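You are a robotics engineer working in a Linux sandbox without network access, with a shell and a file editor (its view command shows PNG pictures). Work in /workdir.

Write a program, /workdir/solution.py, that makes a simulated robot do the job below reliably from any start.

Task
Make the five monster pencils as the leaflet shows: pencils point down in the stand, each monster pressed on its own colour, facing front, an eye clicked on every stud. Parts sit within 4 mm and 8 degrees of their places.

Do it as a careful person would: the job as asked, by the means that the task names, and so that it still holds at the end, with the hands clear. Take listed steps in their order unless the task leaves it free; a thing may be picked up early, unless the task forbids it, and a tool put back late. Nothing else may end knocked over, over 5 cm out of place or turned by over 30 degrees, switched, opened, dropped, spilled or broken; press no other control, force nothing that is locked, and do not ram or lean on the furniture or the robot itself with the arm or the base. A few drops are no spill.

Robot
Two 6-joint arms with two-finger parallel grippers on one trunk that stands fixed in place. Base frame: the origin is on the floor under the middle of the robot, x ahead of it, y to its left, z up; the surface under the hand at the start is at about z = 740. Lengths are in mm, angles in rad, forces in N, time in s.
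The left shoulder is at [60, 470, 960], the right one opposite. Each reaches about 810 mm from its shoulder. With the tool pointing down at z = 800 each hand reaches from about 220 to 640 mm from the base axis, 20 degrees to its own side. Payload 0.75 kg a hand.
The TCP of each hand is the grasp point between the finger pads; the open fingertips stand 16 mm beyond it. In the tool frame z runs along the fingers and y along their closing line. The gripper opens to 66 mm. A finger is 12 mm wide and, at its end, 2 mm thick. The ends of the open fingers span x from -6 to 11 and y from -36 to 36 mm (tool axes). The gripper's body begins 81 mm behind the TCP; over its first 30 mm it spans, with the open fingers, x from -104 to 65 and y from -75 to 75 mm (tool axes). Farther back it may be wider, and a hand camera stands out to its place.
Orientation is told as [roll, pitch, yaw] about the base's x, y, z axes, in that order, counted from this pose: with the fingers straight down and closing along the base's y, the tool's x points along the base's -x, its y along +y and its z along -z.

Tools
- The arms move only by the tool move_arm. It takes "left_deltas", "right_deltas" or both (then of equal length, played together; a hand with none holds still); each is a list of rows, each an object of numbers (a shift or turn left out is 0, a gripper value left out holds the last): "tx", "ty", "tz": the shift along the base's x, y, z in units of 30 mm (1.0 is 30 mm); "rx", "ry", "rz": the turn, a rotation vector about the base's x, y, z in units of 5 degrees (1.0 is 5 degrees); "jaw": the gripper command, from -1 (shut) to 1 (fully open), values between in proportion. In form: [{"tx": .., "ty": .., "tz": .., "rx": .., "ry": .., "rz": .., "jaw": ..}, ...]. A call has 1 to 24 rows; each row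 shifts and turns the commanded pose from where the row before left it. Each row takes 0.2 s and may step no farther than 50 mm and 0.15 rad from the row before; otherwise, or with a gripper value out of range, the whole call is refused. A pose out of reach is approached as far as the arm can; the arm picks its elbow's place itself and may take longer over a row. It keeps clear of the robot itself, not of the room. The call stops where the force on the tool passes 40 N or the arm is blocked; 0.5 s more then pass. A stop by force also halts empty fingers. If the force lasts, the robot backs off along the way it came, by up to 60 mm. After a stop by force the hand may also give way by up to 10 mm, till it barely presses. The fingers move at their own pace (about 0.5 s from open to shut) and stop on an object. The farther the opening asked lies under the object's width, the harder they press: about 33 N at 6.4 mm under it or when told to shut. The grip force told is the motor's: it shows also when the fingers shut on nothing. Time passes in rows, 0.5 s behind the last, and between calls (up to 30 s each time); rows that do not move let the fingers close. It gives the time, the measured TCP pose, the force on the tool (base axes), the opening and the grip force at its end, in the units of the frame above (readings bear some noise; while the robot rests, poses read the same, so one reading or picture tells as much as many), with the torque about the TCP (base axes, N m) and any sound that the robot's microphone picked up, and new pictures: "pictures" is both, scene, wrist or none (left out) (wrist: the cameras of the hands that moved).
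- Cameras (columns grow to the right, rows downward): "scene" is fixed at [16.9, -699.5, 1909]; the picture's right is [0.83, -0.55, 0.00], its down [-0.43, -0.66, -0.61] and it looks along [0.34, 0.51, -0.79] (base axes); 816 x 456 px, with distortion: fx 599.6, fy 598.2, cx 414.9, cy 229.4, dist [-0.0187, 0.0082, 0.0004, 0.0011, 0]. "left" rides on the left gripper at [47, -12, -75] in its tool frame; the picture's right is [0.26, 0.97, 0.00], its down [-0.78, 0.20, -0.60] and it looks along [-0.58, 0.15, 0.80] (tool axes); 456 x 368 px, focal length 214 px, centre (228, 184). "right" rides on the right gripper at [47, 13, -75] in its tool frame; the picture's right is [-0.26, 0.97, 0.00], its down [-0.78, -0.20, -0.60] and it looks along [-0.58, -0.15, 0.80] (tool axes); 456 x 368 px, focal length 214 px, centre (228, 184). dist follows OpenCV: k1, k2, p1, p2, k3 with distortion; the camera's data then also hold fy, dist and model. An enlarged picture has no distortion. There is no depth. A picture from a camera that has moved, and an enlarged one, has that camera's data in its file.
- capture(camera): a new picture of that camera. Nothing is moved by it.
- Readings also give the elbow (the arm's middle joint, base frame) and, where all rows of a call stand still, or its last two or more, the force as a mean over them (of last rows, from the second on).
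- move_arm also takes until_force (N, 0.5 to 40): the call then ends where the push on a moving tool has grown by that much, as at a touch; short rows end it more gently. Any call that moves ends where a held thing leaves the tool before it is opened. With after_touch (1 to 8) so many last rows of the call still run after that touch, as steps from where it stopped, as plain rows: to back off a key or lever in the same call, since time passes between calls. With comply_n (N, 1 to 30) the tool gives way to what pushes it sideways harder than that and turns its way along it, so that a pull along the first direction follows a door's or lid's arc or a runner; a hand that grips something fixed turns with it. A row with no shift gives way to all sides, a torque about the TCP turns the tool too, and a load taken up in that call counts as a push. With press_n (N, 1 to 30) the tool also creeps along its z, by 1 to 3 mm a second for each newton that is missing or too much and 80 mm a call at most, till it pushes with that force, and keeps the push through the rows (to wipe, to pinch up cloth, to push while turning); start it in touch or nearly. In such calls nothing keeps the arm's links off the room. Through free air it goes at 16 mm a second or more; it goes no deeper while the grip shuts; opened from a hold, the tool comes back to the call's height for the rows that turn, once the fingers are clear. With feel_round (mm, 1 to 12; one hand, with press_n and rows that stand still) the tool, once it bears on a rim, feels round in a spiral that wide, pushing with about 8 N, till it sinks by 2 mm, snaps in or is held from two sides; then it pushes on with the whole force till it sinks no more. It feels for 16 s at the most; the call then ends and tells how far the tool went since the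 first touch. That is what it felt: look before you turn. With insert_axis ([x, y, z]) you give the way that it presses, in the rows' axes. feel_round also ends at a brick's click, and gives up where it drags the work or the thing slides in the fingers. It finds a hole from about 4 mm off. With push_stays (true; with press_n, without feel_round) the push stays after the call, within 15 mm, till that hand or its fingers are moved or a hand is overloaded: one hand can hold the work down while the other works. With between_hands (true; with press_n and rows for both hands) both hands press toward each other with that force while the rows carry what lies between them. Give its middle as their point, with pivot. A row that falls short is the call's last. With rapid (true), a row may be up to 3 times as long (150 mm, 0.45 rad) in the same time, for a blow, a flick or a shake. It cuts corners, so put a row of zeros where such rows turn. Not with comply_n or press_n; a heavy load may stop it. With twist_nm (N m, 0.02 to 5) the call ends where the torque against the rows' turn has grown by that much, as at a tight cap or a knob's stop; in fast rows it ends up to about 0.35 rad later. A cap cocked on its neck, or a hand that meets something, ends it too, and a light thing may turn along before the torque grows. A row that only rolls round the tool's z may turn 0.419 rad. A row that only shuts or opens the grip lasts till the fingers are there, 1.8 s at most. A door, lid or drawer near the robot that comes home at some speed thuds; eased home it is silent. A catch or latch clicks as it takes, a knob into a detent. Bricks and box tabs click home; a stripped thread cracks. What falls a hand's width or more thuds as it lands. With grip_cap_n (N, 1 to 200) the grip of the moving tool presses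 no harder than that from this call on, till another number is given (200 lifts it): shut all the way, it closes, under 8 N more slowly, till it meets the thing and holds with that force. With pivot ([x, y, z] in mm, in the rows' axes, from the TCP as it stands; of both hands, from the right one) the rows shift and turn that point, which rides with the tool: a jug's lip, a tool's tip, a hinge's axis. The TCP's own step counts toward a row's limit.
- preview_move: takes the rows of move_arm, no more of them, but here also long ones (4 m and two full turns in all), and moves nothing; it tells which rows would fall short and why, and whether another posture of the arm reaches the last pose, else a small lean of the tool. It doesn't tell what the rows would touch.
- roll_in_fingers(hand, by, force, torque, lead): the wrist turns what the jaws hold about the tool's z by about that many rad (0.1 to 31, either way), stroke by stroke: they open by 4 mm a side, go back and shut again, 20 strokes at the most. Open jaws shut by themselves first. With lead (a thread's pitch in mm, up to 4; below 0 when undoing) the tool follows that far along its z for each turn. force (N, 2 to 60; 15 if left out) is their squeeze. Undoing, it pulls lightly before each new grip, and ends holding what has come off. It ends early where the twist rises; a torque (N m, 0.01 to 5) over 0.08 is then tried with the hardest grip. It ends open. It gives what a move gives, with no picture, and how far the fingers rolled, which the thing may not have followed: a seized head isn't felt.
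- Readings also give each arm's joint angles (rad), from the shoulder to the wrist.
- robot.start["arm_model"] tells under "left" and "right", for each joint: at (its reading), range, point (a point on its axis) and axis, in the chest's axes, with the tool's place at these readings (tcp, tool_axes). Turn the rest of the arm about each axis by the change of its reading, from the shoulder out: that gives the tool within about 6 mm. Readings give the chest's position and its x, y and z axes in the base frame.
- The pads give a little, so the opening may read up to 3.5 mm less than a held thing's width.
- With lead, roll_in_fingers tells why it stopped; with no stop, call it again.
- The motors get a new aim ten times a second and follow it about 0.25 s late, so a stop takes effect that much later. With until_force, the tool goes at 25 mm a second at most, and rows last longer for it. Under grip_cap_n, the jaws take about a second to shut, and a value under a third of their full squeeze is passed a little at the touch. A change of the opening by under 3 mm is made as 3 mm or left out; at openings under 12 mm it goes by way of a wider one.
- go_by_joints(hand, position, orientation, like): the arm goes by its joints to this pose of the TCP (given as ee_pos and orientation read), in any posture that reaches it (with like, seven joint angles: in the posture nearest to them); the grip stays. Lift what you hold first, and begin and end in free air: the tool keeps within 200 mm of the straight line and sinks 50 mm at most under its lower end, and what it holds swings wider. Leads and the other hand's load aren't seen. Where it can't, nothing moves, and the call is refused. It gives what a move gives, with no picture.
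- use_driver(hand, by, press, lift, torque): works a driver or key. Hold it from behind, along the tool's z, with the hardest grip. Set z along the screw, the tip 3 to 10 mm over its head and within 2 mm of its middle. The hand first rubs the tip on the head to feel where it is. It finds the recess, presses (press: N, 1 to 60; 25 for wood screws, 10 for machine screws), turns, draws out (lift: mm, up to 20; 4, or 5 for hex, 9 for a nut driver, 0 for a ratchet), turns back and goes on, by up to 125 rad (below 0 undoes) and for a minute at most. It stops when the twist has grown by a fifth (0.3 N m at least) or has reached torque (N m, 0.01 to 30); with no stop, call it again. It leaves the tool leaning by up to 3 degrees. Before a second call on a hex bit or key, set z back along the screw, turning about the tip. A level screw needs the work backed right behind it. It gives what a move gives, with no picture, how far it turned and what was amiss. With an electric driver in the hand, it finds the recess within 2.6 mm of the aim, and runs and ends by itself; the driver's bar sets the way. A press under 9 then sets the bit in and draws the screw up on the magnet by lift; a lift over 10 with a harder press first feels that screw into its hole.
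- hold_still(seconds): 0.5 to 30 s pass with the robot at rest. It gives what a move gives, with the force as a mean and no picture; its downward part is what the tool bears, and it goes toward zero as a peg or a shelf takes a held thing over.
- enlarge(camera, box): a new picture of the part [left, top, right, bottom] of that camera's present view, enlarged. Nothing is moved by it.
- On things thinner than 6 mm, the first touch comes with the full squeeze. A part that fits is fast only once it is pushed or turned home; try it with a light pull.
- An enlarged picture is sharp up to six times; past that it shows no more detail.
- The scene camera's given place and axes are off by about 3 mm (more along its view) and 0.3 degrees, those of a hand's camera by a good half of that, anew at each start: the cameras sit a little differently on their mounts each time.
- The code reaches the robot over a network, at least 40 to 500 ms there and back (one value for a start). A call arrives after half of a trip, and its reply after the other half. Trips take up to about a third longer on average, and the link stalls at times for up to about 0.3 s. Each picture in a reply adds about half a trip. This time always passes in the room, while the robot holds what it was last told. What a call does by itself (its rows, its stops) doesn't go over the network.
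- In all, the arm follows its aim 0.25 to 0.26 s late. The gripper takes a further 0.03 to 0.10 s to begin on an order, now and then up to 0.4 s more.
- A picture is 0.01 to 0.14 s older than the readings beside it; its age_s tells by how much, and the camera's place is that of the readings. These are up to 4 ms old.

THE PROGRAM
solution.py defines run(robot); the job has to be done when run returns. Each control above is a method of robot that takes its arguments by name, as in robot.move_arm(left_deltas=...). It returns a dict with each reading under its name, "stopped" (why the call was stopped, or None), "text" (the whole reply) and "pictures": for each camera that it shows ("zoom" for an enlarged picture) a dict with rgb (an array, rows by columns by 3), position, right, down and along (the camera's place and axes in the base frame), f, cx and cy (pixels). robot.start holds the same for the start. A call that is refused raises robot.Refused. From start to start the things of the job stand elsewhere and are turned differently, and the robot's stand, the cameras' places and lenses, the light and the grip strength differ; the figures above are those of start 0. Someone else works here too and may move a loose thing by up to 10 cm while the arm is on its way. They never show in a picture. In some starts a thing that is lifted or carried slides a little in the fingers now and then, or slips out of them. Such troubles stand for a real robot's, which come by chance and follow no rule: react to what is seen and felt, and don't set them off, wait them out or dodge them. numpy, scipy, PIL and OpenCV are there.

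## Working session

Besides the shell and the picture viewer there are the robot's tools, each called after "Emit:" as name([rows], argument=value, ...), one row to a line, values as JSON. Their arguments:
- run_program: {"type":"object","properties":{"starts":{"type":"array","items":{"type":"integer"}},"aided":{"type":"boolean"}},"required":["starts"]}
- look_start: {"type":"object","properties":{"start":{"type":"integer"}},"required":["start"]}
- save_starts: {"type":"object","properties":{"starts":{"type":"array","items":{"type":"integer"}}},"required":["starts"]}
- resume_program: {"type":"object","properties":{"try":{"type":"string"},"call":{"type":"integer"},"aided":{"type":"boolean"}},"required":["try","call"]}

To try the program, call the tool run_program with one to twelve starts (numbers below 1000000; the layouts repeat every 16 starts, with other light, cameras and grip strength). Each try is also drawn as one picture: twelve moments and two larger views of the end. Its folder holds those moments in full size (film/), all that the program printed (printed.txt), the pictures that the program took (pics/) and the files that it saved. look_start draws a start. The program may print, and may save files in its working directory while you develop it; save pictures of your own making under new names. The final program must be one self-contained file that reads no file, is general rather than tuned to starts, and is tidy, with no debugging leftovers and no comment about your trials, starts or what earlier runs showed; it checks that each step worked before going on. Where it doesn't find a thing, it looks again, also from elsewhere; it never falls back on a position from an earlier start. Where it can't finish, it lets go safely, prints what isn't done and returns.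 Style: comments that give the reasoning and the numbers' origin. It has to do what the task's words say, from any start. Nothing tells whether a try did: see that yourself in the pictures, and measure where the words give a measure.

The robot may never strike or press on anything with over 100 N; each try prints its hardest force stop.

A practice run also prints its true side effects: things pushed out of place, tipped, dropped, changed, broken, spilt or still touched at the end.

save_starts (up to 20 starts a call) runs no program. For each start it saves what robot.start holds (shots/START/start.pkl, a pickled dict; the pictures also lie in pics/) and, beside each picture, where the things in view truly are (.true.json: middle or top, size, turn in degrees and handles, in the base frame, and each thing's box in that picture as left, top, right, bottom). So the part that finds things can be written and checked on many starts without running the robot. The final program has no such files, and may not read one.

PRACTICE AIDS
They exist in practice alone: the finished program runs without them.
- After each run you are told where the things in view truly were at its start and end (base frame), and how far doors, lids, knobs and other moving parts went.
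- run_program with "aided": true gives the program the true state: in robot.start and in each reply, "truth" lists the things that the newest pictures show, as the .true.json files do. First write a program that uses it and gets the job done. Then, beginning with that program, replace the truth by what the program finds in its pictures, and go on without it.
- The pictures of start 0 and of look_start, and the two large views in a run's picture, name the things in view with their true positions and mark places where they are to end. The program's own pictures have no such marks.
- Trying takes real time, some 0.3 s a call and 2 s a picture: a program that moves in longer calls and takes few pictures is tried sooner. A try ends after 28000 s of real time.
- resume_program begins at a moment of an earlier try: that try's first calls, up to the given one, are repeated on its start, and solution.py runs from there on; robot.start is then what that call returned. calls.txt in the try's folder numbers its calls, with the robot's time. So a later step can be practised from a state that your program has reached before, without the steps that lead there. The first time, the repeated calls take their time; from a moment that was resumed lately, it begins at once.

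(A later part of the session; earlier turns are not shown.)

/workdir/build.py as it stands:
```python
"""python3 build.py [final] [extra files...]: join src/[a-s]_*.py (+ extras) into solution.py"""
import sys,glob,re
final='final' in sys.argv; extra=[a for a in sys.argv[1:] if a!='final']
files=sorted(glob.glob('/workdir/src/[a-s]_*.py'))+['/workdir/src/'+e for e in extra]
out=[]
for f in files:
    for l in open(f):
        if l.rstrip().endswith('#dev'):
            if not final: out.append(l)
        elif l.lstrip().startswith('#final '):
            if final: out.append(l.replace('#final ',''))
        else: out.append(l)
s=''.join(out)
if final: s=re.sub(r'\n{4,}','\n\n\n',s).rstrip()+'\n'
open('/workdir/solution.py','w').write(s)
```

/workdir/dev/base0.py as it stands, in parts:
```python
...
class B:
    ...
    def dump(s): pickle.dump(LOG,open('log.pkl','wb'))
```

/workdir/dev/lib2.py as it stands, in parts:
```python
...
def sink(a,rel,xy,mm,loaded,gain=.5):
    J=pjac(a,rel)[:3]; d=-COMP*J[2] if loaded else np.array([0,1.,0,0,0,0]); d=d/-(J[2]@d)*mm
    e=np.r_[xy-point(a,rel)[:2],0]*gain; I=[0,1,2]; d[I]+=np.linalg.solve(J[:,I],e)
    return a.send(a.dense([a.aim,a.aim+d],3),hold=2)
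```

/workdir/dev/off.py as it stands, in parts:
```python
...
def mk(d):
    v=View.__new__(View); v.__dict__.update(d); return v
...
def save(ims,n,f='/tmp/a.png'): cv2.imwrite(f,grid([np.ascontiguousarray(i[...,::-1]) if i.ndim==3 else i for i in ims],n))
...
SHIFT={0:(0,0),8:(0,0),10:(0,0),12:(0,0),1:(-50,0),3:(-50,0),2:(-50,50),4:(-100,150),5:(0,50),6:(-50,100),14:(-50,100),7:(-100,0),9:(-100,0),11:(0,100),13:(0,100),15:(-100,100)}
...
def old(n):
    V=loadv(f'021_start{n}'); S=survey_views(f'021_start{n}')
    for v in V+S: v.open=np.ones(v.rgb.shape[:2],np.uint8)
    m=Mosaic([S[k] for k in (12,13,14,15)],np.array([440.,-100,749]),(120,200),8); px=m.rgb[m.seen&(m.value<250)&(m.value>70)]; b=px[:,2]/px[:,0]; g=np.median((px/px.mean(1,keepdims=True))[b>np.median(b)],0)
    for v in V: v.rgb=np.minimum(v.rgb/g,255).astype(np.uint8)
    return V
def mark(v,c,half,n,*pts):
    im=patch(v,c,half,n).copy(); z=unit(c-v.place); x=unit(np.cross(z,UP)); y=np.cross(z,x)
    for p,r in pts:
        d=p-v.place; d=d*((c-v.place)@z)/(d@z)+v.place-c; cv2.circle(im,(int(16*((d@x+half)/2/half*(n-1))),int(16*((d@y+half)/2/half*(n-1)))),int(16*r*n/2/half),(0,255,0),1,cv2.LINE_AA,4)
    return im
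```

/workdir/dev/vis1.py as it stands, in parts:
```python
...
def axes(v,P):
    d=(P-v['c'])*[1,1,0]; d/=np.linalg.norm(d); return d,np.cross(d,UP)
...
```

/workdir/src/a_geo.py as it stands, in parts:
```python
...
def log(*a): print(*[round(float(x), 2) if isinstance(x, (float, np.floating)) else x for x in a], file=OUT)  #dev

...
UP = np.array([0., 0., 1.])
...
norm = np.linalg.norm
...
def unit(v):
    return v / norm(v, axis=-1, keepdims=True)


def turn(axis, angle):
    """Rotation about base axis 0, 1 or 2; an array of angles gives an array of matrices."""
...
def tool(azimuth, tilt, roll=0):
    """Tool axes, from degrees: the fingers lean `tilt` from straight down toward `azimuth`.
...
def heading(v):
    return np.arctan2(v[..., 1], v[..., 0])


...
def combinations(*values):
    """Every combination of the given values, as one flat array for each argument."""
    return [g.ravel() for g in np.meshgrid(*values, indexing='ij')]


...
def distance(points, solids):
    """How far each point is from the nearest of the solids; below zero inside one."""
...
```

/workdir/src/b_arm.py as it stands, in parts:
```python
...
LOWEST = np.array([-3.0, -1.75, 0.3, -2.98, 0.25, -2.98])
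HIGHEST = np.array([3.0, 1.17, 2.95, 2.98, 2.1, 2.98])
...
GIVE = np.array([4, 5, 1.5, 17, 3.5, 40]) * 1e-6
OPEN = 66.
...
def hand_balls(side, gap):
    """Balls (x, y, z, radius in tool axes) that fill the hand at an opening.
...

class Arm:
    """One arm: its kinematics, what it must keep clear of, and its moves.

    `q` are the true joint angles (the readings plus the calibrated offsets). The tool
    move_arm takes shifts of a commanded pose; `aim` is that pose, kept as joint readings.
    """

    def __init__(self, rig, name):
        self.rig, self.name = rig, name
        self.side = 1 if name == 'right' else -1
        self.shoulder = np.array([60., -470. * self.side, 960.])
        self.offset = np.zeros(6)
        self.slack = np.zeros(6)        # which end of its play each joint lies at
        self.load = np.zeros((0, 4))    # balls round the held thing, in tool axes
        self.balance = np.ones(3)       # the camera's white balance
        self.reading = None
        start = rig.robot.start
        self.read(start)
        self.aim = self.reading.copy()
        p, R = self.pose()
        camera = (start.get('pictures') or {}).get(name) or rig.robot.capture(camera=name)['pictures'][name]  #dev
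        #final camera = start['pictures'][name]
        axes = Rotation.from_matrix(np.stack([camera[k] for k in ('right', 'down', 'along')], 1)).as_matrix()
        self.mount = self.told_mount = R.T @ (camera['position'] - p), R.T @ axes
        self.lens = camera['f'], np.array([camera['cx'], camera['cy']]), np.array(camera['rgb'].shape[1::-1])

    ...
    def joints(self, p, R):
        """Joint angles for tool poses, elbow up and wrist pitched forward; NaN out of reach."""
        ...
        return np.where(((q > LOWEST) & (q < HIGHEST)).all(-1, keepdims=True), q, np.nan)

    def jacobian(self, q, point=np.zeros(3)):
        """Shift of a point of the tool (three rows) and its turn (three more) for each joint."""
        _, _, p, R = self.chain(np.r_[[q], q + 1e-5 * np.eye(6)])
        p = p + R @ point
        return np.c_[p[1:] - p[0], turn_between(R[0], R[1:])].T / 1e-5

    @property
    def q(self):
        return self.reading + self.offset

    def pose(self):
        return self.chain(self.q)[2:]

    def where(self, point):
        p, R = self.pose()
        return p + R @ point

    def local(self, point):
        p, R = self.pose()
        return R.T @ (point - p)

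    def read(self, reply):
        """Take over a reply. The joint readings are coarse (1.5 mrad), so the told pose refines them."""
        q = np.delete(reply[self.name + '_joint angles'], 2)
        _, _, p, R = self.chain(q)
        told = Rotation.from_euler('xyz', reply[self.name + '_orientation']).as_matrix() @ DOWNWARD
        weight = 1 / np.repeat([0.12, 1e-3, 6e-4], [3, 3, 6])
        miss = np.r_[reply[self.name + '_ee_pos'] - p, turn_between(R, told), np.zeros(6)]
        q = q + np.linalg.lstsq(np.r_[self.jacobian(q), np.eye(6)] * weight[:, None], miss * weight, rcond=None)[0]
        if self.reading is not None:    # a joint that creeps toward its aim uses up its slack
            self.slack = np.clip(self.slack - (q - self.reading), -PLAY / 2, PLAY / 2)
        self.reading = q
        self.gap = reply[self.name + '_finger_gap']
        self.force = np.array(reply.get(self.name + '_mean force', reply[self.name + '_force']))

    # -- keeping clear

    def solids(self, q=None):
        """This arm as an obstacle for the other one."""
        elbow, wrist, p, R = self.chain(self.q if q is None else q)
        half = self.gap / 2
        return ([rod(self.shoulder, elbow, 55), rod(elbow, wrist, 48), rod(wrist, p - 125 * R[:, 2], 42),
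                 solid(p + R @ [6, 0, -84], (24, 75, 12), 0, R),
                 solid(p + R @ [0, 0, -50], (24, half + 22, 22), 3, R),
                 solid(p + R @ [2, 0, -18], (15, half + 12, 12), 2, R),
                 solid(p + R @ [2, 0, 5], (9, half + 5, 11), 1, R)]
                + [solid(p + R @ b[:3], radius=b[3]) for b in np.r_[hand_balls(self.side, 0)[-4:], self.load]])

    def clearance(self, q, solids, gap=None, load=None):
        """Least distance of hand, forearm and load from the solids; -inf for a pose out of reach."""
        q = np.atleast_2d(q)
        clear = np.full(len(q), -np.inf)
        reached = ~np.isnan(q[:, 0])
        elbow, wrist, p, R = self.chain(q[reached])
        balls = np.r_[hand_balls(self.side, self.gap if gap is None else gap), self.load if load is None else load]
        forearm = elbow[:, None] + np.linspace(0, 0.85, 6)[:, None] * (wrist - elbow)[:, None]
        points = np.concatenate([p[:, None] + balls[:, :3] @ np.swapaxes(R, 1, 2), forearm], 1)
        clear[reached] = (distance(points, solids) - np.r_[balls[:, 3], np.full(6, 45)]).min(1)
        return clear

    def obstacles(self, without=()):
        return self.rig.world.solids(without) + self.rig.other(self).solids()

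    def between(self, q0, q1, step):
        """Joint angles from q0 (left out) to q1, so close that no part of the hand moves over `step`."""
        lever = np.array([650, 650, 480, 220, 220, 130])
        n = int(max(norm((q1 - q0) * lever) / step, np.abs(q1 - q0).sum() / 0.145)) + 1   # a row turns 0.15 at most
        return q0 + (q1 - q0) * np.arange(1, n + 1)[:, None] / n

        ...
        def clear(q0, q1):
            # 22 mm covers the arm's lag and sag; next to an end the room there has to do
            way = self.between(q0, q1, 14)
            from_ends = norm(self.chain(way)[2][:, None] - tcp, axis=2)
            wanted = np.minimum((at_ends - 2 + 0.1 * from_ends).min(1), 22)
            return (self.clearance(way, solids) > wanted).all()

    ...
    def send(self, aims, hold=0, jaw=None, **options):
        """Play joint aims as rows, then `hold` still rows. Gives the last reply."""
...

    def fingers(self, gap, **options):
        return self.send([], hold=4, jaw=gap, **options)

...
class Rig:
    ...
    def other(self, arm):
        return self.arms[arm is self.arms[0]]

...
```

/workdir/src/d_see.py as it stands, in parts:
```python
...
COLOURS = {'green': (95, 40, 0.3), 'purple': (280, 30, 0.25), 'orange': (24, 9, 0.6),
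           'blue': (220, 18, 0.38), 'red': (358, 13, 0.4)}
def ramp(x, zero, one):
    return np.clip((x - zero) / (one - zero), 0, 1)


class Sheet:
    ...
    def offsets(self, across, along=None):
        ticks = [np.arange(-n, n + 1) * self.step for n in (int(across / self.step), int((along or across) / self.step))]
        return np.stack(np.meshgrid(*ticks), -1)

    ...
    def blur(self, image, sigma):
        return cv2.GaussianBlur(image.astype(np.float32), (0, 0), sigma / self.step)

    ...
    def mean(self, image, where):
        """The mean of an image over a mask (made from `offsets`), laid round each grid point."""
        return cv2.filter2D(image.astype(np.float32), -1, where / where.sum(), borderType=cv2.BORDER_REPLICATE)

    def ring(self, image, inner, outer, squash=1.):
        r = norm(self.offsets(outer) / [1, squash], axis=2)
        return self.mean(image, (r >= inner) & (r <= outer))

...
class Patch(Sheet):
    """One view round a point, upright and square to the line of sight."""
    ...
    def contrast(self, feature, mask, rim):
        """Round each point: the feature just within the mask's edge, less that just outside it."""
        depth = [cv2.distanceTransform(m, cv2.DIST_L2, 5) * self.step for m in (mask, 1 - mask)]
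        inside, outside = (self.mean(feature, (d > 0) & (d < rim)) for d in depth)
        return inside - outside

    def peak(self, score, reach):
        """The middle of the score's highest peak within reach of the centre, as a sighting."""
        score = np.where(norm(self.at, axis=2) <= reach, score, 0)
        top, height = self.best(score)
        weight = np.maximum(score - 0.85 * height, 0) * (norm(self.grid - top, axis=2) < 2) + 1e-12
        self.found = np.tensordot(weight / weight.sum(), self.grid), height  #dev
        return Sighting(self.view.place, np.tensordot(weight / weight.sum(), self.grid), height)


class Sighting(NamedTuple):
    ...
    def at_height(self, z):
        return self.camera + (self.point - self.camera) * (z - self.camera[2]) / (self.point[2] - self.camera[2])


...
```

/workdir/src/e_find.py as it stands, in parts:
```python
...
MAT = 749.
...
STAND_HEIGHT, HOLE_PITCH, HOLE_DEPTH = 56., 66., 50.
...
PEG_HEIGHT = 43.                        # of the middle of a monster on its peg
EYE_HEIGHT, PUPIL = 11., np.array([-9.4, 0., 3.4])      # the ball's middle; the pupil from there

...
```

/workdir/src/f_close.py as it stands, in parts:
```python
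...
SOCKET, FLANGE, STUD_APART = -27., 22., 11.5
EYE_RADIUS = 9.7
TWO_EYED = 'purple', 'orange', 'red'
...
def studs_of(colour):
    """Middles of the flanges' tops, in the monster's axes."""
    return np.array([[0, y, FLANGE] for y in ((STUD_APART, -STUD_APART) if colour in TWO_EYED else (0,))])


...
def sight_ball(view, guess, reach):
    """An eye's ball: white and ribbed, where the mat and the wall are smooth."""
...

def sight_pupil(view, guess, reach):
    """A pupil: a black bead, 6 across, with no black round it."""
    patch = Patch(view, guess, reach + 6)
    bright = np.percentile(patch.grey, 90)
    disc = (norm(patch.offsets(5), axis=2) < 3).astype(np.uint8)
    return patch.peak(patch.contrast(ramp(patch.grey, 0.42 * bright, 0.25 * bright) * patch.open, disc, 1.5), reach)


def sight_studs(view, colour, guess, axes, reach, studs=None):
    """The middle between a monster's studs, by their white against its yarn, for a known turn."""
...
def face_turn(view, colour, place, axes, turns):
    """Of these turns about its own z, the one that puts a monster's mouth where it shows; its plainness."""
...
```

View /tmp/a.png

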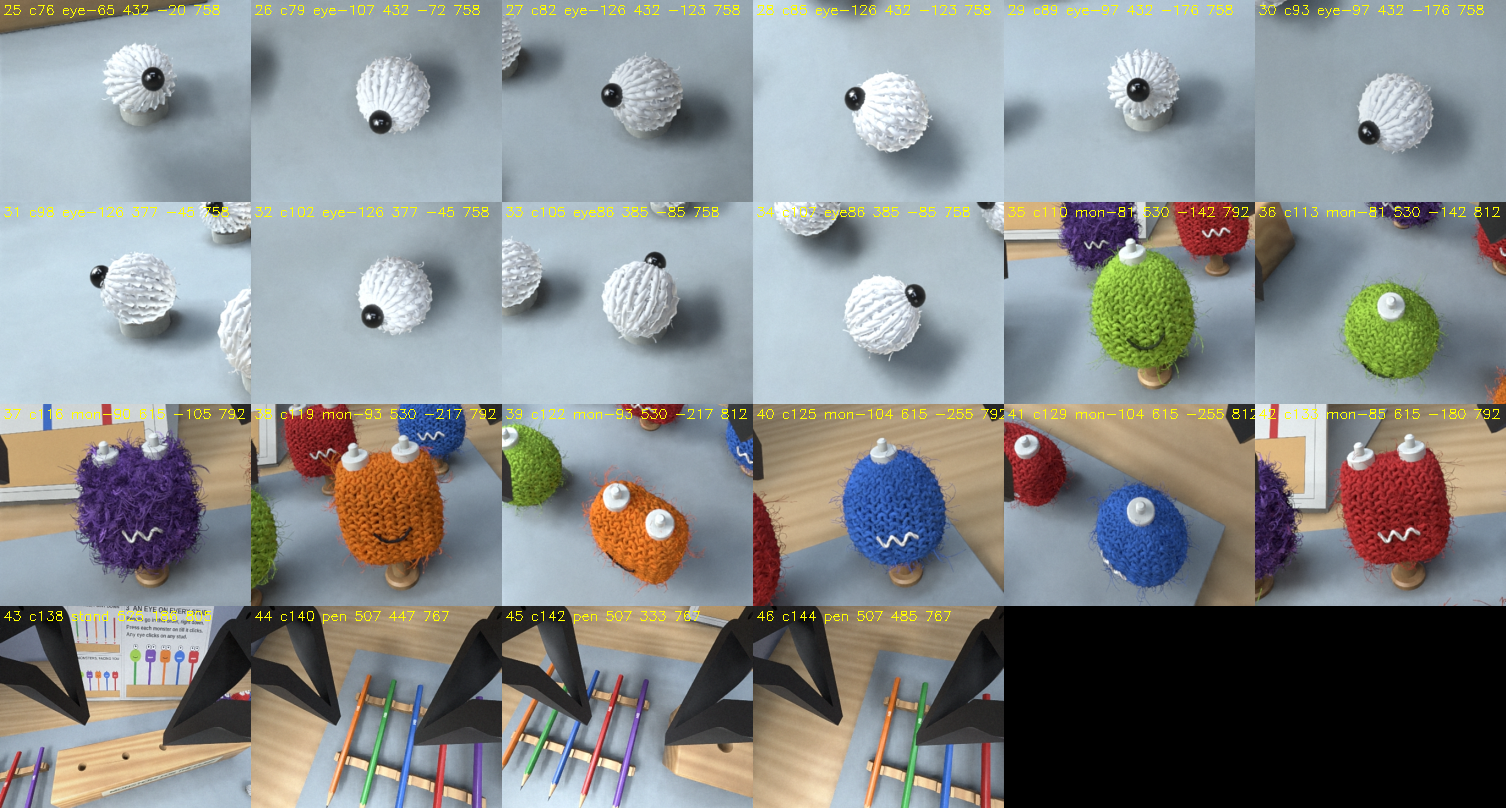

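```bash
cd /workdir; python3 - <<'E'
import re
s=open('src/b_arm.py').read()
s=s.replace("""        self.load = np.zeros((0, 4))    # balls round the held thing, in tool axes
""","""        self.held = self.grip = None    # the part in the hand, and how it sits there
""")
s=s.replace("""        self.force = np.array(reply.get(self.name + '_mean force', reply[self.name + '_force']))
""","""        self.force = np.array(reply.get(self.name + '_mean force', reply[self.name + '_force']))
        if self.held:
            self.held.place, self.held.axes = self.where(self.grip.at), self.pose()[1] @ self.grip.axes

    def hold(self, part):
        \"\"\"Note that the part, where it now is, rides with the tool.\"\"\"
        self.held, self.grip = part, Grip(self.local(part.place), self.pose()[1].T @ part.axes)
""")
s=s.replace("""for b in np.r_[hand_balls(self.side, 0)[-4:], self.load]])""","""for b in hand_balls(self.side, 0)[-4:]])""")
s=s.replace("""    def clearance(self, q, solids, gap=None, load=None):""","""    def clearance(self, q, solids, gap=None):""")
s=s.replace("""        balls = np.r_[hand_balls(self.side, self.gap if gap is None else gap), self.load if load is None else load]
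""","""        balls = hand_balls(self.side, self.gap if gap is None else gap)
        if self.held and gap is None:
            load = self.held.balls()
            balls = np.r_[balls, np.c_[self.grip.at + load[:, :3] @ self.grip.axes.T, load[:, 3]]]
""")
s=s.replace("""        clear[reached] = (distance(points, solids) - np.r_[balls[:, 3], np.full(6, 45)]).min(1)
""","""        clear[reached] = (distance(points, solids) - np.r_[balls[:, 3], np.full(6, 45)]).min(1, initial=np.inf)
""")
s=s.replace("self.rig.world.solids(without) + self.rig.other(self).solids()","self.rig.world.solids((self.held, *without)) + self.rig.other(self).solids()")
s=s.replace("""    @property
    def q(self):""","""    @staticmethod
    def strain(q):
        \"\"\"Zero well within the joints' ranges, one at an end of one, infinite out of reach.\"\"\"
        margin = np.minimum(q - LOWEST, HIGHEST - q)
        return np.nan_to_num((np.maximum(1 - margin / 0.35, 0) ** 2).sum(-1), nan=np.inf)

    @property
    def q(self):""")
s=s.replace("""class Arm:
""","""class Grip(NamedTuple):
    \"\"\"A part's origin and axes in the tool's axes; or arrays of them, for many grips.\"\"\"
    at: np.ndarray
    axes: np.ndarray

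    def pose(self, place, axes):
        \"\"\"The tool's pose when the part has this one.\"\"\"
        R = axes @ np.swapaxes(self.axes, -1, -2)
        return place - (R @ self.at[..., None])[..., 0], R

    def only(self, index):
        return Grip(self.at[index], self.axes[index])


class Arm:
""",1)
s=s.replace("""    def fingers(self, gap""","""    def sink(self, point, over, depth, borne):
        \"\"\"Lower the aim by `depth`, keeping a point of the tool over a place. Gives the reply.

        Through the air the shoulder does it. Where the tool is `borne`, each joint's aim moves by
        as much as that joint gives under an upright load: so the push grows and stays upright.
        \"\"\"
        J = self.jacobian(self.q, point)[:3]
        change = -GIVE * J[2] if borne else np.eye(6)[1]
        change = change * depth / -(J[2] @ change)
        change[:3] += np.linalg.solve(J[:, :3], 0.5 * (over - self.where(point)) * [1, 1, 0])
        return self.send(self.between(self.aim, self.aim + change, 5), hold=2)

    def fingers(self, gap""")
open('src/b_arm.py','w').write(s)
s=open('src/e_find.py').read()
s=s.replace("EYE_HEIGHT, PUPIL = 11., np.array([-9.4, 0., 3.4])","EYE_HEIGHT, PUPIL = 9.7, np.array([-9.2, 0., 5.1])")
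open('src/e_find.py','w').write(s)
E
cat > src/g_world.py <<'E'
# ---------------------------------------------------------------- the things on the table

# Each kind as a rounded box in its own axes: half sizes and radius. A pencil's z runs from its
# point to its end.
BODIES = {'pencil': ((0, 0, 83.5), 4.), 'monster': ((4, 10, 13), 13.), 'eye': ((0, 0, 0), 10.)}


class Part:
    """A pencil, monster or eye, with its origin and axes as last known."""

    def __init__(self, kind, colour, place, axes):
        self.kind, self.colour, self.place, self.axes = kind, colour, place, axes
        self.placed = False

    def __str__(self):
        return '%s %s' % (self.colour, self.kind)

    def solid(self):
        return solid(self.place, *BODIES[self.kind], self.axes)

    def balls(self):
        """Balls that fill it, in its own axes."""
        half, radius = BODIES[self.kind]
        centres = np.transpose(combinations(*(np.linspace(-h, h, int(np.ceil(h / radius)) + 1) for h in half)))
        return np.c_[centres, np.full(len(centres), radius)]


def lying(way):
    """Axes of a lying pencil; its x, which is ahead once it stands, points down."""
    return np.stack([-UP, np.cross(way, -UP), way], 1)


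class World:
    """What is known of the table. Until it is surveyed, all up to 80 over it counts as solid."""

    def __init__(self):
        self.level, self.holes = MAT, None
        self.pencils, self.monsters, self.eyes, self.fixtures = {}, {}, [], []

    def parts(self):
        return [*self.pencils.values(), *self.monsters.values(), *self.eyes]

    def hole(self, colour):
        return self.holes[list(COLOURS).index(colour)]

    def front(self):
        """The stand's axes: x from its front to its back."""
        return turn(2, heading(self.holes[0] - self.holes[-1]) - np.pi / 2)

    def solids(self, without=()):
        plate = solid([-285, 0, 333], (500, 1500, 500))         # the robot's own, up to x 215 and z 833
        if self.holes is None:
            return [plate, solid([600, 0, MAT - 420], (400, 1500, 500))]
        stand = solid(self.holes.mean(0) - STAND_HEIGHT / 2 * UP, (35, 170, STAND_HEIGHT / 2), 0, self.front())
        return ([plate, solid([600, 0, self.level - 500], (600, 1500, 500)), stand] + self.fixtures
                + [part.solid() for part in self.parts() if part not in without])


E
cat > src/h_plan.py <<'E'
# ---------------------------------------------------------------- choosing poses

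def near(solids, point, within):
    return [s for s in solids if distance(point, [s]) < within]


def vantage(arm, target, rises, wish, hidden_by, keep_off):
    """Joint angles for a look at the target, and their cost; None where there are none.

    The line of sight rises by one of `rises` (degrees); `wish` puts a cost on its direction. It
    lies in the plane between the open fingers, 10 to 50 degrees off the tool's axis, which may
    be spun round it. It has to pass `hidden_by`, and the arm has to keep off `keep_off`.
    """
    azimuth, rise, far, off, spin = combinations(np.arange(-180, 180, 10.), rises, (135, 170, 220, 280),
                                                 (10, 30, 50), np.arange(-120, 121, 30.))
    frame = turn(2, np.radians(azimuth)) @ turn(1, -np.radians(rise))
    sight, R = frame[:, :, 0], frame @ turn(0, np.radians(spin)) @ tool(0, 90 - off)
    camera = target - far[:, None] * sight
    q = arm.joints(camera - R @ arm.mount[0], R)
    cost = (arm.strain(q) + 0.12 * np.nan_to_num(np.abs(q - arm.q).sum(1)) + ((far - 135) / 110) ** 2
            + 0.1 * (np.abs(spin) / 90 + np.abs(off - 30) / 20) + wish(sight))
    order = np.argsort(cost)[:np.isfinite(cost).sum()]
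    line = target + np.linspace(0.08, 1, 24)[:, None, None] * (camera[order] - target)
    order = order[distance(line, near(hidden_by, target, 280)).min(0) > 5]
    for first in range(0, len(order), 80):
        some = order[first:first + 80]
        some = some[arm.clearance(q[some], keep_off) > 16]
        if len(some):
            return q[some[0]], cost[some[0]]
    return None, np.inf


def grips_for(kind):
    """The ways to hold a kind of part, a cost for each, and the opening to come at it with.

    The pads' middle is at x 2.5, and the fingers end at z 16.
    """
    if kind == 'pencil':        # 10 behind its middle, which is between the rack's rails
        tilt, depth = combinations((70, 80, 90, 60), (8, 13))
        R, cost = tool(0, tilt), np.abs(tilt - 70) / 40 + (depth - 8) / 5
        at = np.c_[np.full(len(R), 2.5), 0 * depth, depth] - 10 * R[:, 2]
        return Grip(at, np.swapaxes(R, 1, 2)), cost, 26.
    if kind == 'monster':       # across its width or its depth, as square as may be
        face, askew, tilt = combinations((0, 90, -90, 180), np.arange(-24, 25, 6.), np.arange(20, 61, 8.))
        R, cost = tool(face + askew, tilt), (askew / 24) ** 2 + 0.2 * (face % 180 > 0) + ((tilt - 40) / 30) ** 2
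        return Grip(np.tile([2.5, 0, 6], (len(R), 1)), np.swapaxes(R, 1, 2)), cost, OPEN
    azimuth, tilt, roll = combinations(np.arange(-180, 180, 10.), (15, 25, 35, 45), (-40, -20, 0, 20, 40))
    R, cost = tool(azimuth, tilt, roll), (roll / 40) ** 2 + ((tilt - 30) / 30) ** 2
    return Grip(np.tile([2.5, 0, 11.5], (len(R), 1)), np.swapaxes(R, 1, 2)), cost, 34.


def effort(arm, grips, place, axes, solids, gap, rise):
    """For each grip, the cost of holding a part at a pose and `rise` over it; infinite if it can't be."""
    p, R = grips.pose(place, axes)
    q, above = arm.joints(p, R), arm.joints(p + rise * UP, R)
    cost = arm.strain(q) + arm.strain(above) + 0.3 * np.nan_to_num(np.abs(q[..., 3]) + np.abs(q - above).sum(-1))
    reached = np.isfinite(cost)
    room = arm.clearance(q[reached], near(solids, place, 250), gap)
    cost[reached] += np.where(room > 0, 2 * ramp(room, 8, 0) ** 2, np.inf)
    return cost


E
sed -n 1,200p dev/u.py
```

```text
import numpy as np, cv2, json, pickle
def cam(path):
    d=json.load(open(path)); 
    return {k:(np.array(v) if isinstance(v,list) else v) for k,v in d.items()}
def ray(c,uv):
    u,v=uv
    if 'dist' in c:
        K=np.array([[c['f'],0,c['cx']],[0,c.get('fy',c['f']),c['cy']],[0,0,1]])
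        x,y=cv2.undistortPoints(np.array([[[u,v]]],float),K,np.array(c['dist'],float))[0,0]
    else: x,y=(u-c['cx'])/c['f'],(v-c['cy'])/c['f']
    d=c['along']+x*c['right']+y*c['down']; return d/np.linalg.norm(d)
def onz(c,uv,z):
    d=ray(c,uv); return c['position']+d*(z-c['position'][2])/d[2]
def proj(c,P):
    P=np.atleast_2d(P)-c['position']; z=P@c['along']; x=P@c['right']/z; y=P@c['down']/z
    if 'dist' in c:
        k1,k2,p1,p2,k3=c['dist']; r2=x*x+y*y; g=1+k1*r2+k2*r2*r2+k3*r2**3
        x,y=x*g+2*p1*x*y+p2*(r2+2*x*x), y*g+p1*(r2+2*y*y)+2*p2*x*y
    return np.stack([c['cx']+c['f']*x,c['cy']+c.get('fy',c['f'])*y],1)
def grid(ims,n):
    h=max(i.shape[0] for i in ims); w=max(i.shape[1] for i in ims)
    ims=[cv2.copyMakeBorder(i if i.ndim==3 else cv2.cvtColor(i,cv2.COLOR_GRAY2BGR),0,h-i.shape[0],0,w-i.shape[1],0) for i in ims]
    while len(ims)%n: ims.append(np.zeros_like(ims[0]))
    return np.vstack([np.hstack(ims[i:i+n]) for i in range(0,len(ims),n)])
```

```bash
cd /workdir; python3 build.py t_close.py; sed -i '/^class World:/,/^DOWN/{/^DOWN/!d}' src/t_close.py; python3 build.py t_close.py; cat > /tmp/t.py <<'E'
exec(open('/workdir/dev/off.py').read())
ims=[]; D=[]
for n in (1,4,6,8,13,14):
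    for v in old(n):
        if v.tag.startswith('eye'):
            a=v.tag[3:].split(); c=np.array(a[1:],float); 
            s=sight_ball(v,c+[0,0,1],12); ims.append(mark(v,s.point,18,140,(s.point,9.9))); D.append((n,v.__dict__,c,float(a[0])))
pickle.dump(D,open('/tmp/eyes.pkl','wb'))
save(ims,11)
E
python3 /tmp/t.py
```

```text
(no output)
```

View /tmp/a.png

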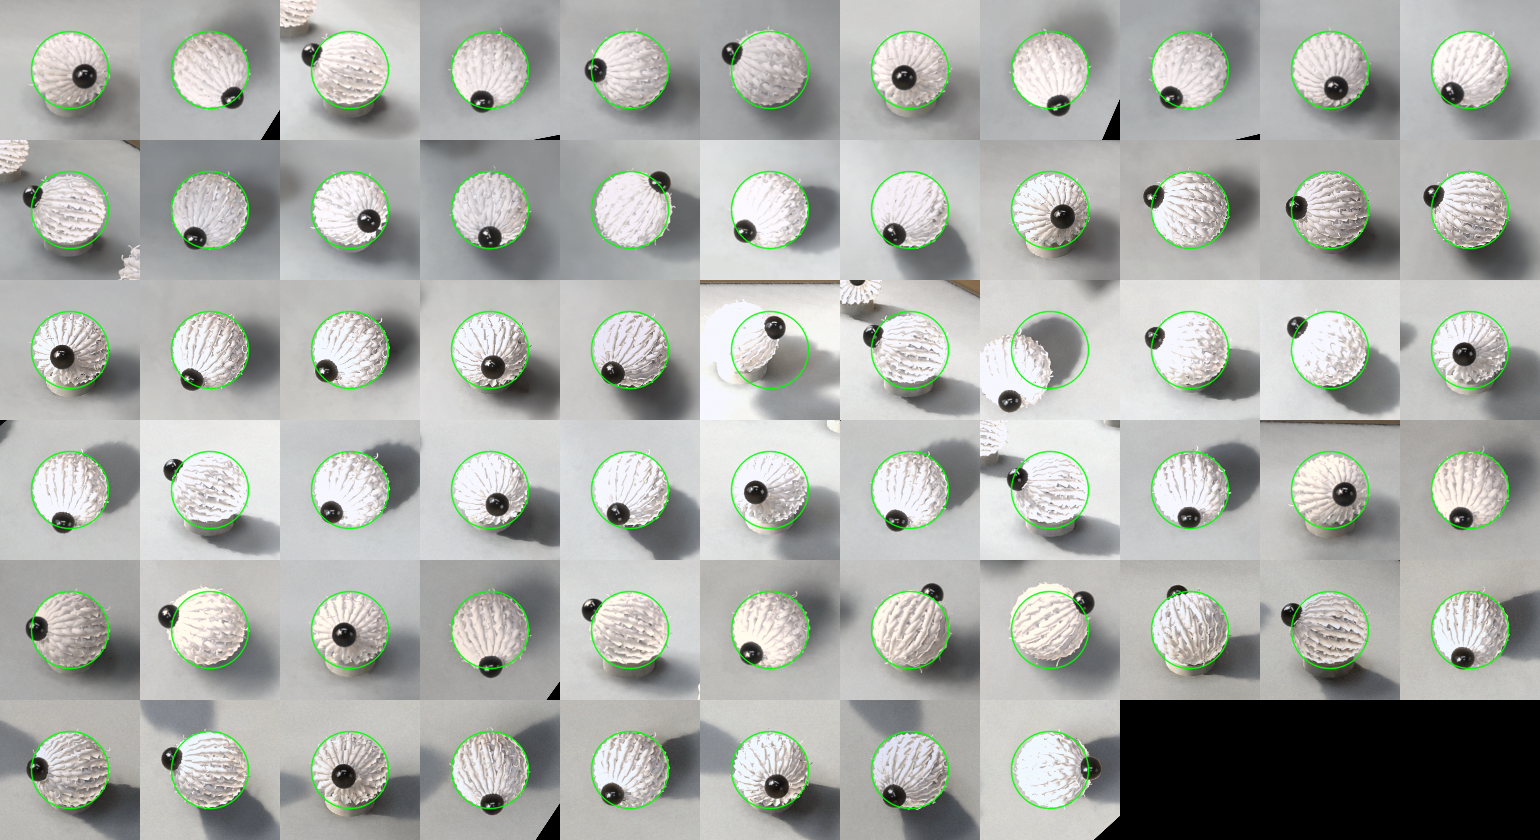

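```bash
cd /workdir; cat > /tmp/t.py <<'E'
exec(open('/workdir/dev/off.py').read())
def sight_ball(view, guess, reach):
    patch = Patch(view, guess, reach + 14)
    shade = np.log(patch.grey + 20)
    filled = cv2.morphologyEx(shade, cv2.MORPH_CLOSE, np.ones((5, 5)))
    ribs = patch.blur(filled - patch.blur(shade, 0.1), 0.3)
    ribs = np.clip(ribs / np.percentile(ribs, 92), 0, 1)
    white = ramp(filled, np.percentile(filled, 97) - 0.7, np.percentile(filled, 97) - 0.2) * ramp(patch.blur(patch.saturation, 0.3), 0.4, 0.2)
    slope = np.stack(np.gradient(patch.blur(filled, 0.3), patch.step)[::-1], -1)
    slope /= norm(slope, axis=2, keepdims=True) + 0.03
    at = patch.offsets(13); r = norm(at, axis=2)
    rim = np.exp(-((r - RR) / 0.4) ** 2)
    edge = -sum(cv2.filter2D(slope[..., k], -1, (rim * at[..., k] / (r + 1e-6) / rim.sum()).astype(np.float32)) for k in (0, 1))
    disc = (r < RR + 0.3).astype(np.uint8)
    return patch.peak((edge + WR*patch.contrast(ribs, disc, 2.2) + WF*(patch.mean(ribs, disc) - patch.ring(ribs, 11, 14))) * patch.mean(white, disc) ** 2, reach)
RR,WR,WF=9.5,.5,.5
ims=[];S=[]
for n,d,c,y in pickle.load(open('/tmp/eyes.pkl','rb')):
    v=mk(d); s=sight_ball(v,c+[0,0,1],12); ims.append(mark(v,s.point,18,140,(s.point,9.9))); S.append(s.score)
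print(np.round(S,2).tolist())
save(ims,11)
E
python3 /tmp/t.py
```

```text
[0.8399999737739563, 1.059999942779541, 0.8899999856948853, 1.0499999523162842, 0.9399999976158142, 1.0199999809265137, 0.8700000047683716, 1.0499999523162842, 1.0299999713897705, 0.8999999761581421, 1.0, 0.9200000166893005, 1.1699999570846558, 1.0399999618530273, 1.0800000429153442, 1.159999966621399, 0.8999999761581421, 0.9300000071525574, 0.6600000262260437, 1.0399999618530273, 0.800000011920929, 1.0399999618530273, 0.7699999809265137, 0.9599999785423279, 1.0, 0.8399999737739563, 0.9100000262260437, 0.49000000953674316, 0.800000011920929, 0.6800000071525574, 0.7599999904632568, 0.8299999833106995, 0.6000000238418579, 0.9200000166893005, 0.8399999737739563, 0.8500000238418579, 0.7799999713897705, 0.8100000023841858, 0.6100000143051147, 0.9399999976158142, 0.6299999952316284, 0.7400000095367432, 0.6600000262260437, 0.8399999737739563, 0.6600000262260437, 0.8399999737739563, 0.6499999761581421, 0.8399999737739563, 0.9300000071525574, 0.8199999928474426, 0.8199999928474426, 0.8899999856948853, 0.8199999928474426, 0.9700000286102295, 0.6700000166893005, 0.7900000214576721, 0.800000011920929, 0.7400000095367432, 0.949999988079071, 0.7300000190734863, 0.7400000095367432, 0.8600000143051147, 0.6700000166893005]
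```

View /tmp/a.png

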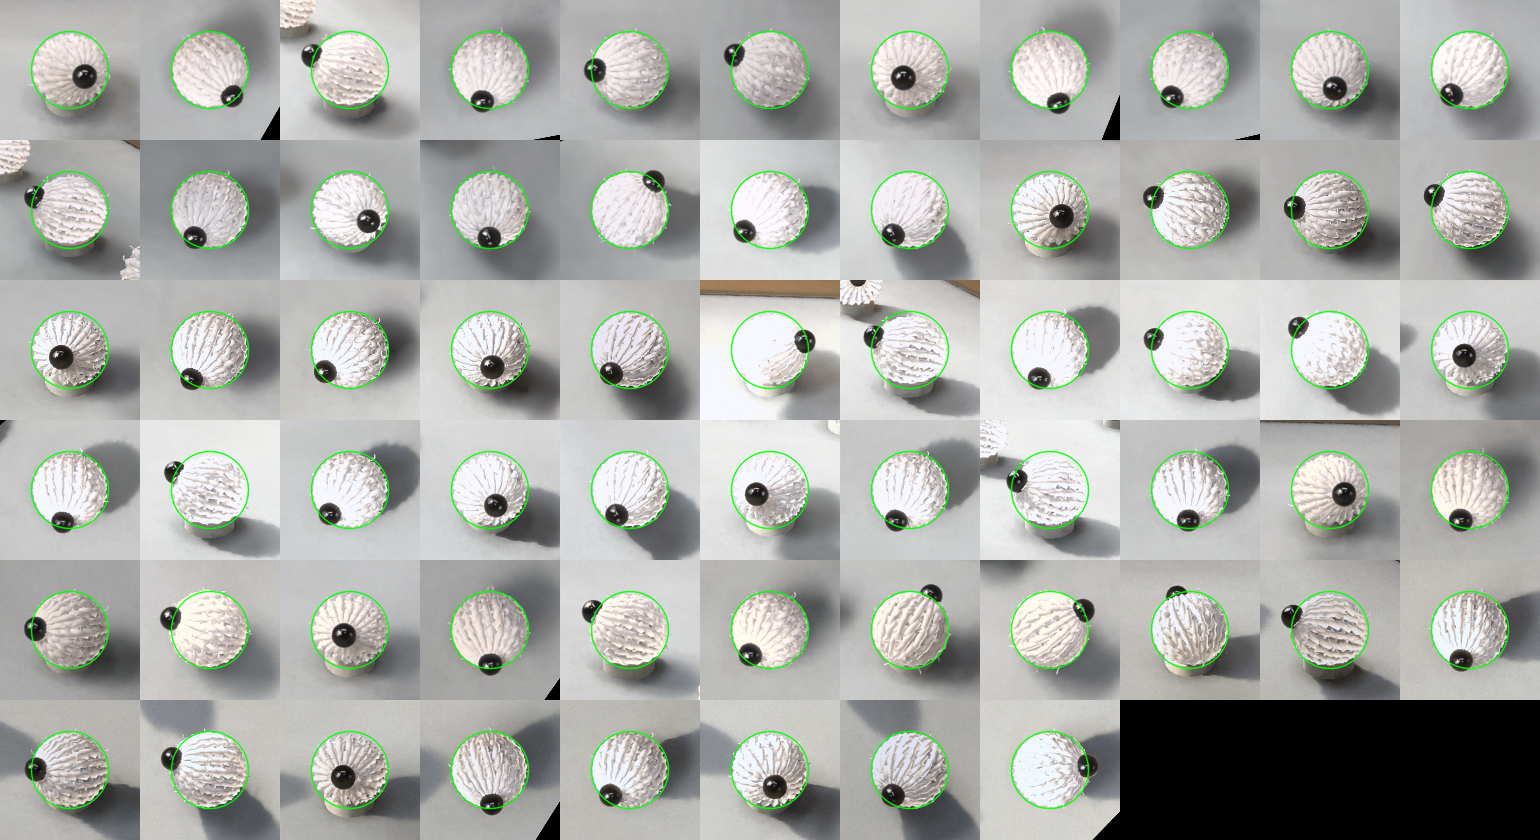

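```bash
cd /workdir; python3 - <<'E'
s=open('src/f_close.py').read()
a=s.index('def sight_ball'); b=s.index('def sight_pupil')
s=s[:a]+'''def sight_ball(view, guess, reach):
    """An eye's ball: white, ribbed where mat and wall are smooth, and with a round edge."""
    patch = Patch(view, guess, reach + 14)
    shade = np.log(patch.grey + 20)
    filled = cv2.morphologyEx(shade, cv2.MORPH_CLOSE, np.ones((5, 5)))      # without the ribs' grooves
    ribs = patch.blur(filled - patch.blur(shade, 0.1), 0.3)
    ribs = np.clip(ribs / (np.percentile(ribs, 92) + 1e-3), 0, 1)
    white = ramp(filled - np.percentile(filled, 97), -0.7, -0.2) * ramp(patch.blur(patch.saturation, 0.3), 0.4, 0.2)
    disc = (norm(patch.offsets(13), axis=2) < EYE_RADIUS + 0.3).astype(np.uint8)
    ribbed = patch.contrast(ribs, disc, 2.2) + patch.mean(ribs, disc) - patch.ring(ribs, 11, 14)
    return patch.peak((patch.rim(filled, EYE_RADIUS) + ribbed / 2) * patch.mean(white, disc) ** 2, reach)


'''+s[b:]
s=s.replace("EYE_RADIUS = 9.7","EYE_RADIUS = 9.5")
open('src/f_close.py','w').write(s)
s=open('src/d_see.py').read()
s=s.replace('''    def peak(self''','''    def rim(self, shade, radius, squash=1.):
        """Round each point: the share of a circle along which the shade falls outward, however faintly."""
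        slope = np.stack(np.gradient(self.blur(shade, 0.3), self.step)[::-1], -1)
        slope /= norm(slope, axis=2, keepdims=True) + 0.03
        at = self.offsets(radius + 2) / [1, squash] + 1e-6
        weight = np.exp(-((norm(at, axis=2) - radius) / 0.4) ** 2)
        inward = (-unit(at / [1, squash]) * weight[..., None] / weight.sum()).astype(np.float32)
        return sum(cv2.filter2D(slope[..., k], -1, inward[..., k].copy()) for k in (0, 1))

    def peak(self''')
open('src/d_see.py','w').write(s)
E
python3 build.py t_close.py; cat > /tmp/t.py <<'E'
exec(open('/workdir/dev/off.py').read())
ims=[]
for n in (1,4,6,8,13,14):
    d=np.array(SHIFT[n]); out=[]
    for v in old(n):
        if v.tag.startswith('mon'):
            a=v.tag[3:].split(); c=np.array(a[1:],float); c[2]=792; col=min(TM,key=lambda k:norm(TM[k][:2]+d-c[:2])); yaw=np.radians(float(a[0])+90)
            A=turn(2,yaw); s=sight_studs(v,col,c+FLANGE*UP,A,14); P=s.at_height(814)-FLANGE*UP
            best=max([(sight_studs(v,col,s.point,turn(2,yaw+t),2).score,t) for t in np.radians(np.arange(-10,11,2))]) if col in TWO_EYED else (0,0)
            t,sc=face_turn(v,col,P,np.eye(3),np.radians(np.arange(-90,91,3)))
            out.append(f'{col[0]} el{np.degrees(np.arcsin(unit(c-v.place)[2])):.0f} s{s.score:.2f} d{P[0]-c[0]:.1f},{P[1]-c[1]:.1f} t{np.degrees(best[1]):.0f} f{np.degrees(t-yaw):.0f}/{sc:.2f}')
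            ims.append(mark(v,P+8*UP,30,170,*[(P+A@x,6) for x in studs_of(col)],*[(P+A@x+5*UP,2) for x in studs_of(col)]))
    print(n,' | '.join(out))
save(ims,9)
E
python3 /tmp/t.py
```

```text
1 g el-70 s0.91 d-6.1,-2.1 t0 f-9/0.00 | p el-36 s0.56 d-5.7,-3.0 t-2 f-1/0.44 | p el-71 s0.74 d-5.4,-2.6 t0 f0/0.00 | o el-71 s0.71 d-6.3,-2.3 t0 f3/0.00 | b el-34 s0.60 d-5.7,-3.2 t0 f-0/0.40 | b el-71 s0.95 d-6.4,-2.6 t0 f14/0.00 | r el-71 s0.75 d-6.2,-2.9 t-2 f-5/0.00
4 g el-36 s0.61 d6.8,3.5 t0 f-0/0.09 | g el-70 s0.86 d4.3,3.0 t0 f-9/0.00 | p el-35 s0.42 d6.9,2.9 t-6 f-1/0.43 | p el-70 s0.64 d4.3,3.7 t0 f0/0.00 | o el-35 s0.45 d4.6,2.6 t2 f2/0.15 | o el-70 s0.56 d4.6,2.8 t0 f3/0.00 | b el-35 s0.60 d9.0,2.6 t0 f-1/0.41 | b el-70 s0.92 d5.3,3.4 t0 f14/0.00 | r el-35 s0.50 d7.7,3.9 t-4 f0/0.34 | r el-69 s0.58 d4.5,3.5 t0 f-5/0.00
6 g el-36 s0.54 d-2.9,2.0 t0 f-0/0.07 | g el-70 s0.78 d-2.3,1.9 t0 f-9/0.00 | p el-36 s0.46 d-3.4,2.6 t-4 f0/0.37 | o el-36 s0.48 d-3.0,2.1 t0 f1/0.15 | o el-70 s0.57 d-1.9,1.7 t0 f3/0.00 | b el-36 s0.59 d-2.4,2.9 t0 f0/0.36 | b el-70 s0.85 d-1.7,2.4 t0 f14/0.00 | r el-36 s0.45 d-3.7,2.4 t-4 f1/0.30 | r el-69 s0.59 d-2.7,2.3 t0 f-5/0.00
8 g el-69 s0.79 d0.5,1.8 t0 f-9/0.00 | p el-33 s0.46 d-2.9,2.3 t-6 f-0/0.41 | o el-69 s0.52 d1.1,1.5 t0 f3/0.00 | r el-69 s0.53 d0.2,1.9 t0 f-5/0.00 | b el-34 s0.60 d-2.2,3.6 t0 f0/0.38 | b el-69 s0.82 d1.2,2.5 t0 f14/0.00 | p el-26 s0.14 d12.7,-11.2 t2 f0/0.00
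13 g el-35 s0.59 d5.9,-4.4 t0 f-1/0.12 | g el-69 s0.93 d0.8,-4.9 t0 f-9/0.00 | p el-34 s0.47 d6.9,-6.2 t-4 f-2/0.42 | o el-34 s0.53 d4.8,-5.9 t-2 f0/0.16 | o el-69 s0.75 d-0.3,-5.2 t0 f3/0.00 | b el-35 s0.59 d5.3,-7.8 t0 f-1/0.39 | b el-69 s0.96 d-0.2,-5.6 t0 f14/0.00 | r el-34 s0.44 d5.8,-6.0 t-2 f-2/0.34
14 g el-35 s0.57 d-2.8,-5.0 t0 f-0/0.06 | g el-69 s0.85 d-3.1,-5.4 t0 f-9/0.00 | p el-35 s0.53 d-3.3,-6.4 t-4 f-1/0.39 | o el-35 s0.47 d-4.6,-5.2 t-2 f2/0.12 | o el-70 s0.67 d-3.8,-5.9 t0 f3/0.00 | b el-34 s0.54 d-5.8,-5.6 t0 f0/0.37 | b el-70 s0.94 d-4.3,-6.6 t0 f14/0.00 | r el-34 s0.42 d-4.5,-6.6 t-2 f-0/0.29 | r el-69 s0.72 d-3.4,-6.4 t-2 f-5/0.00
```

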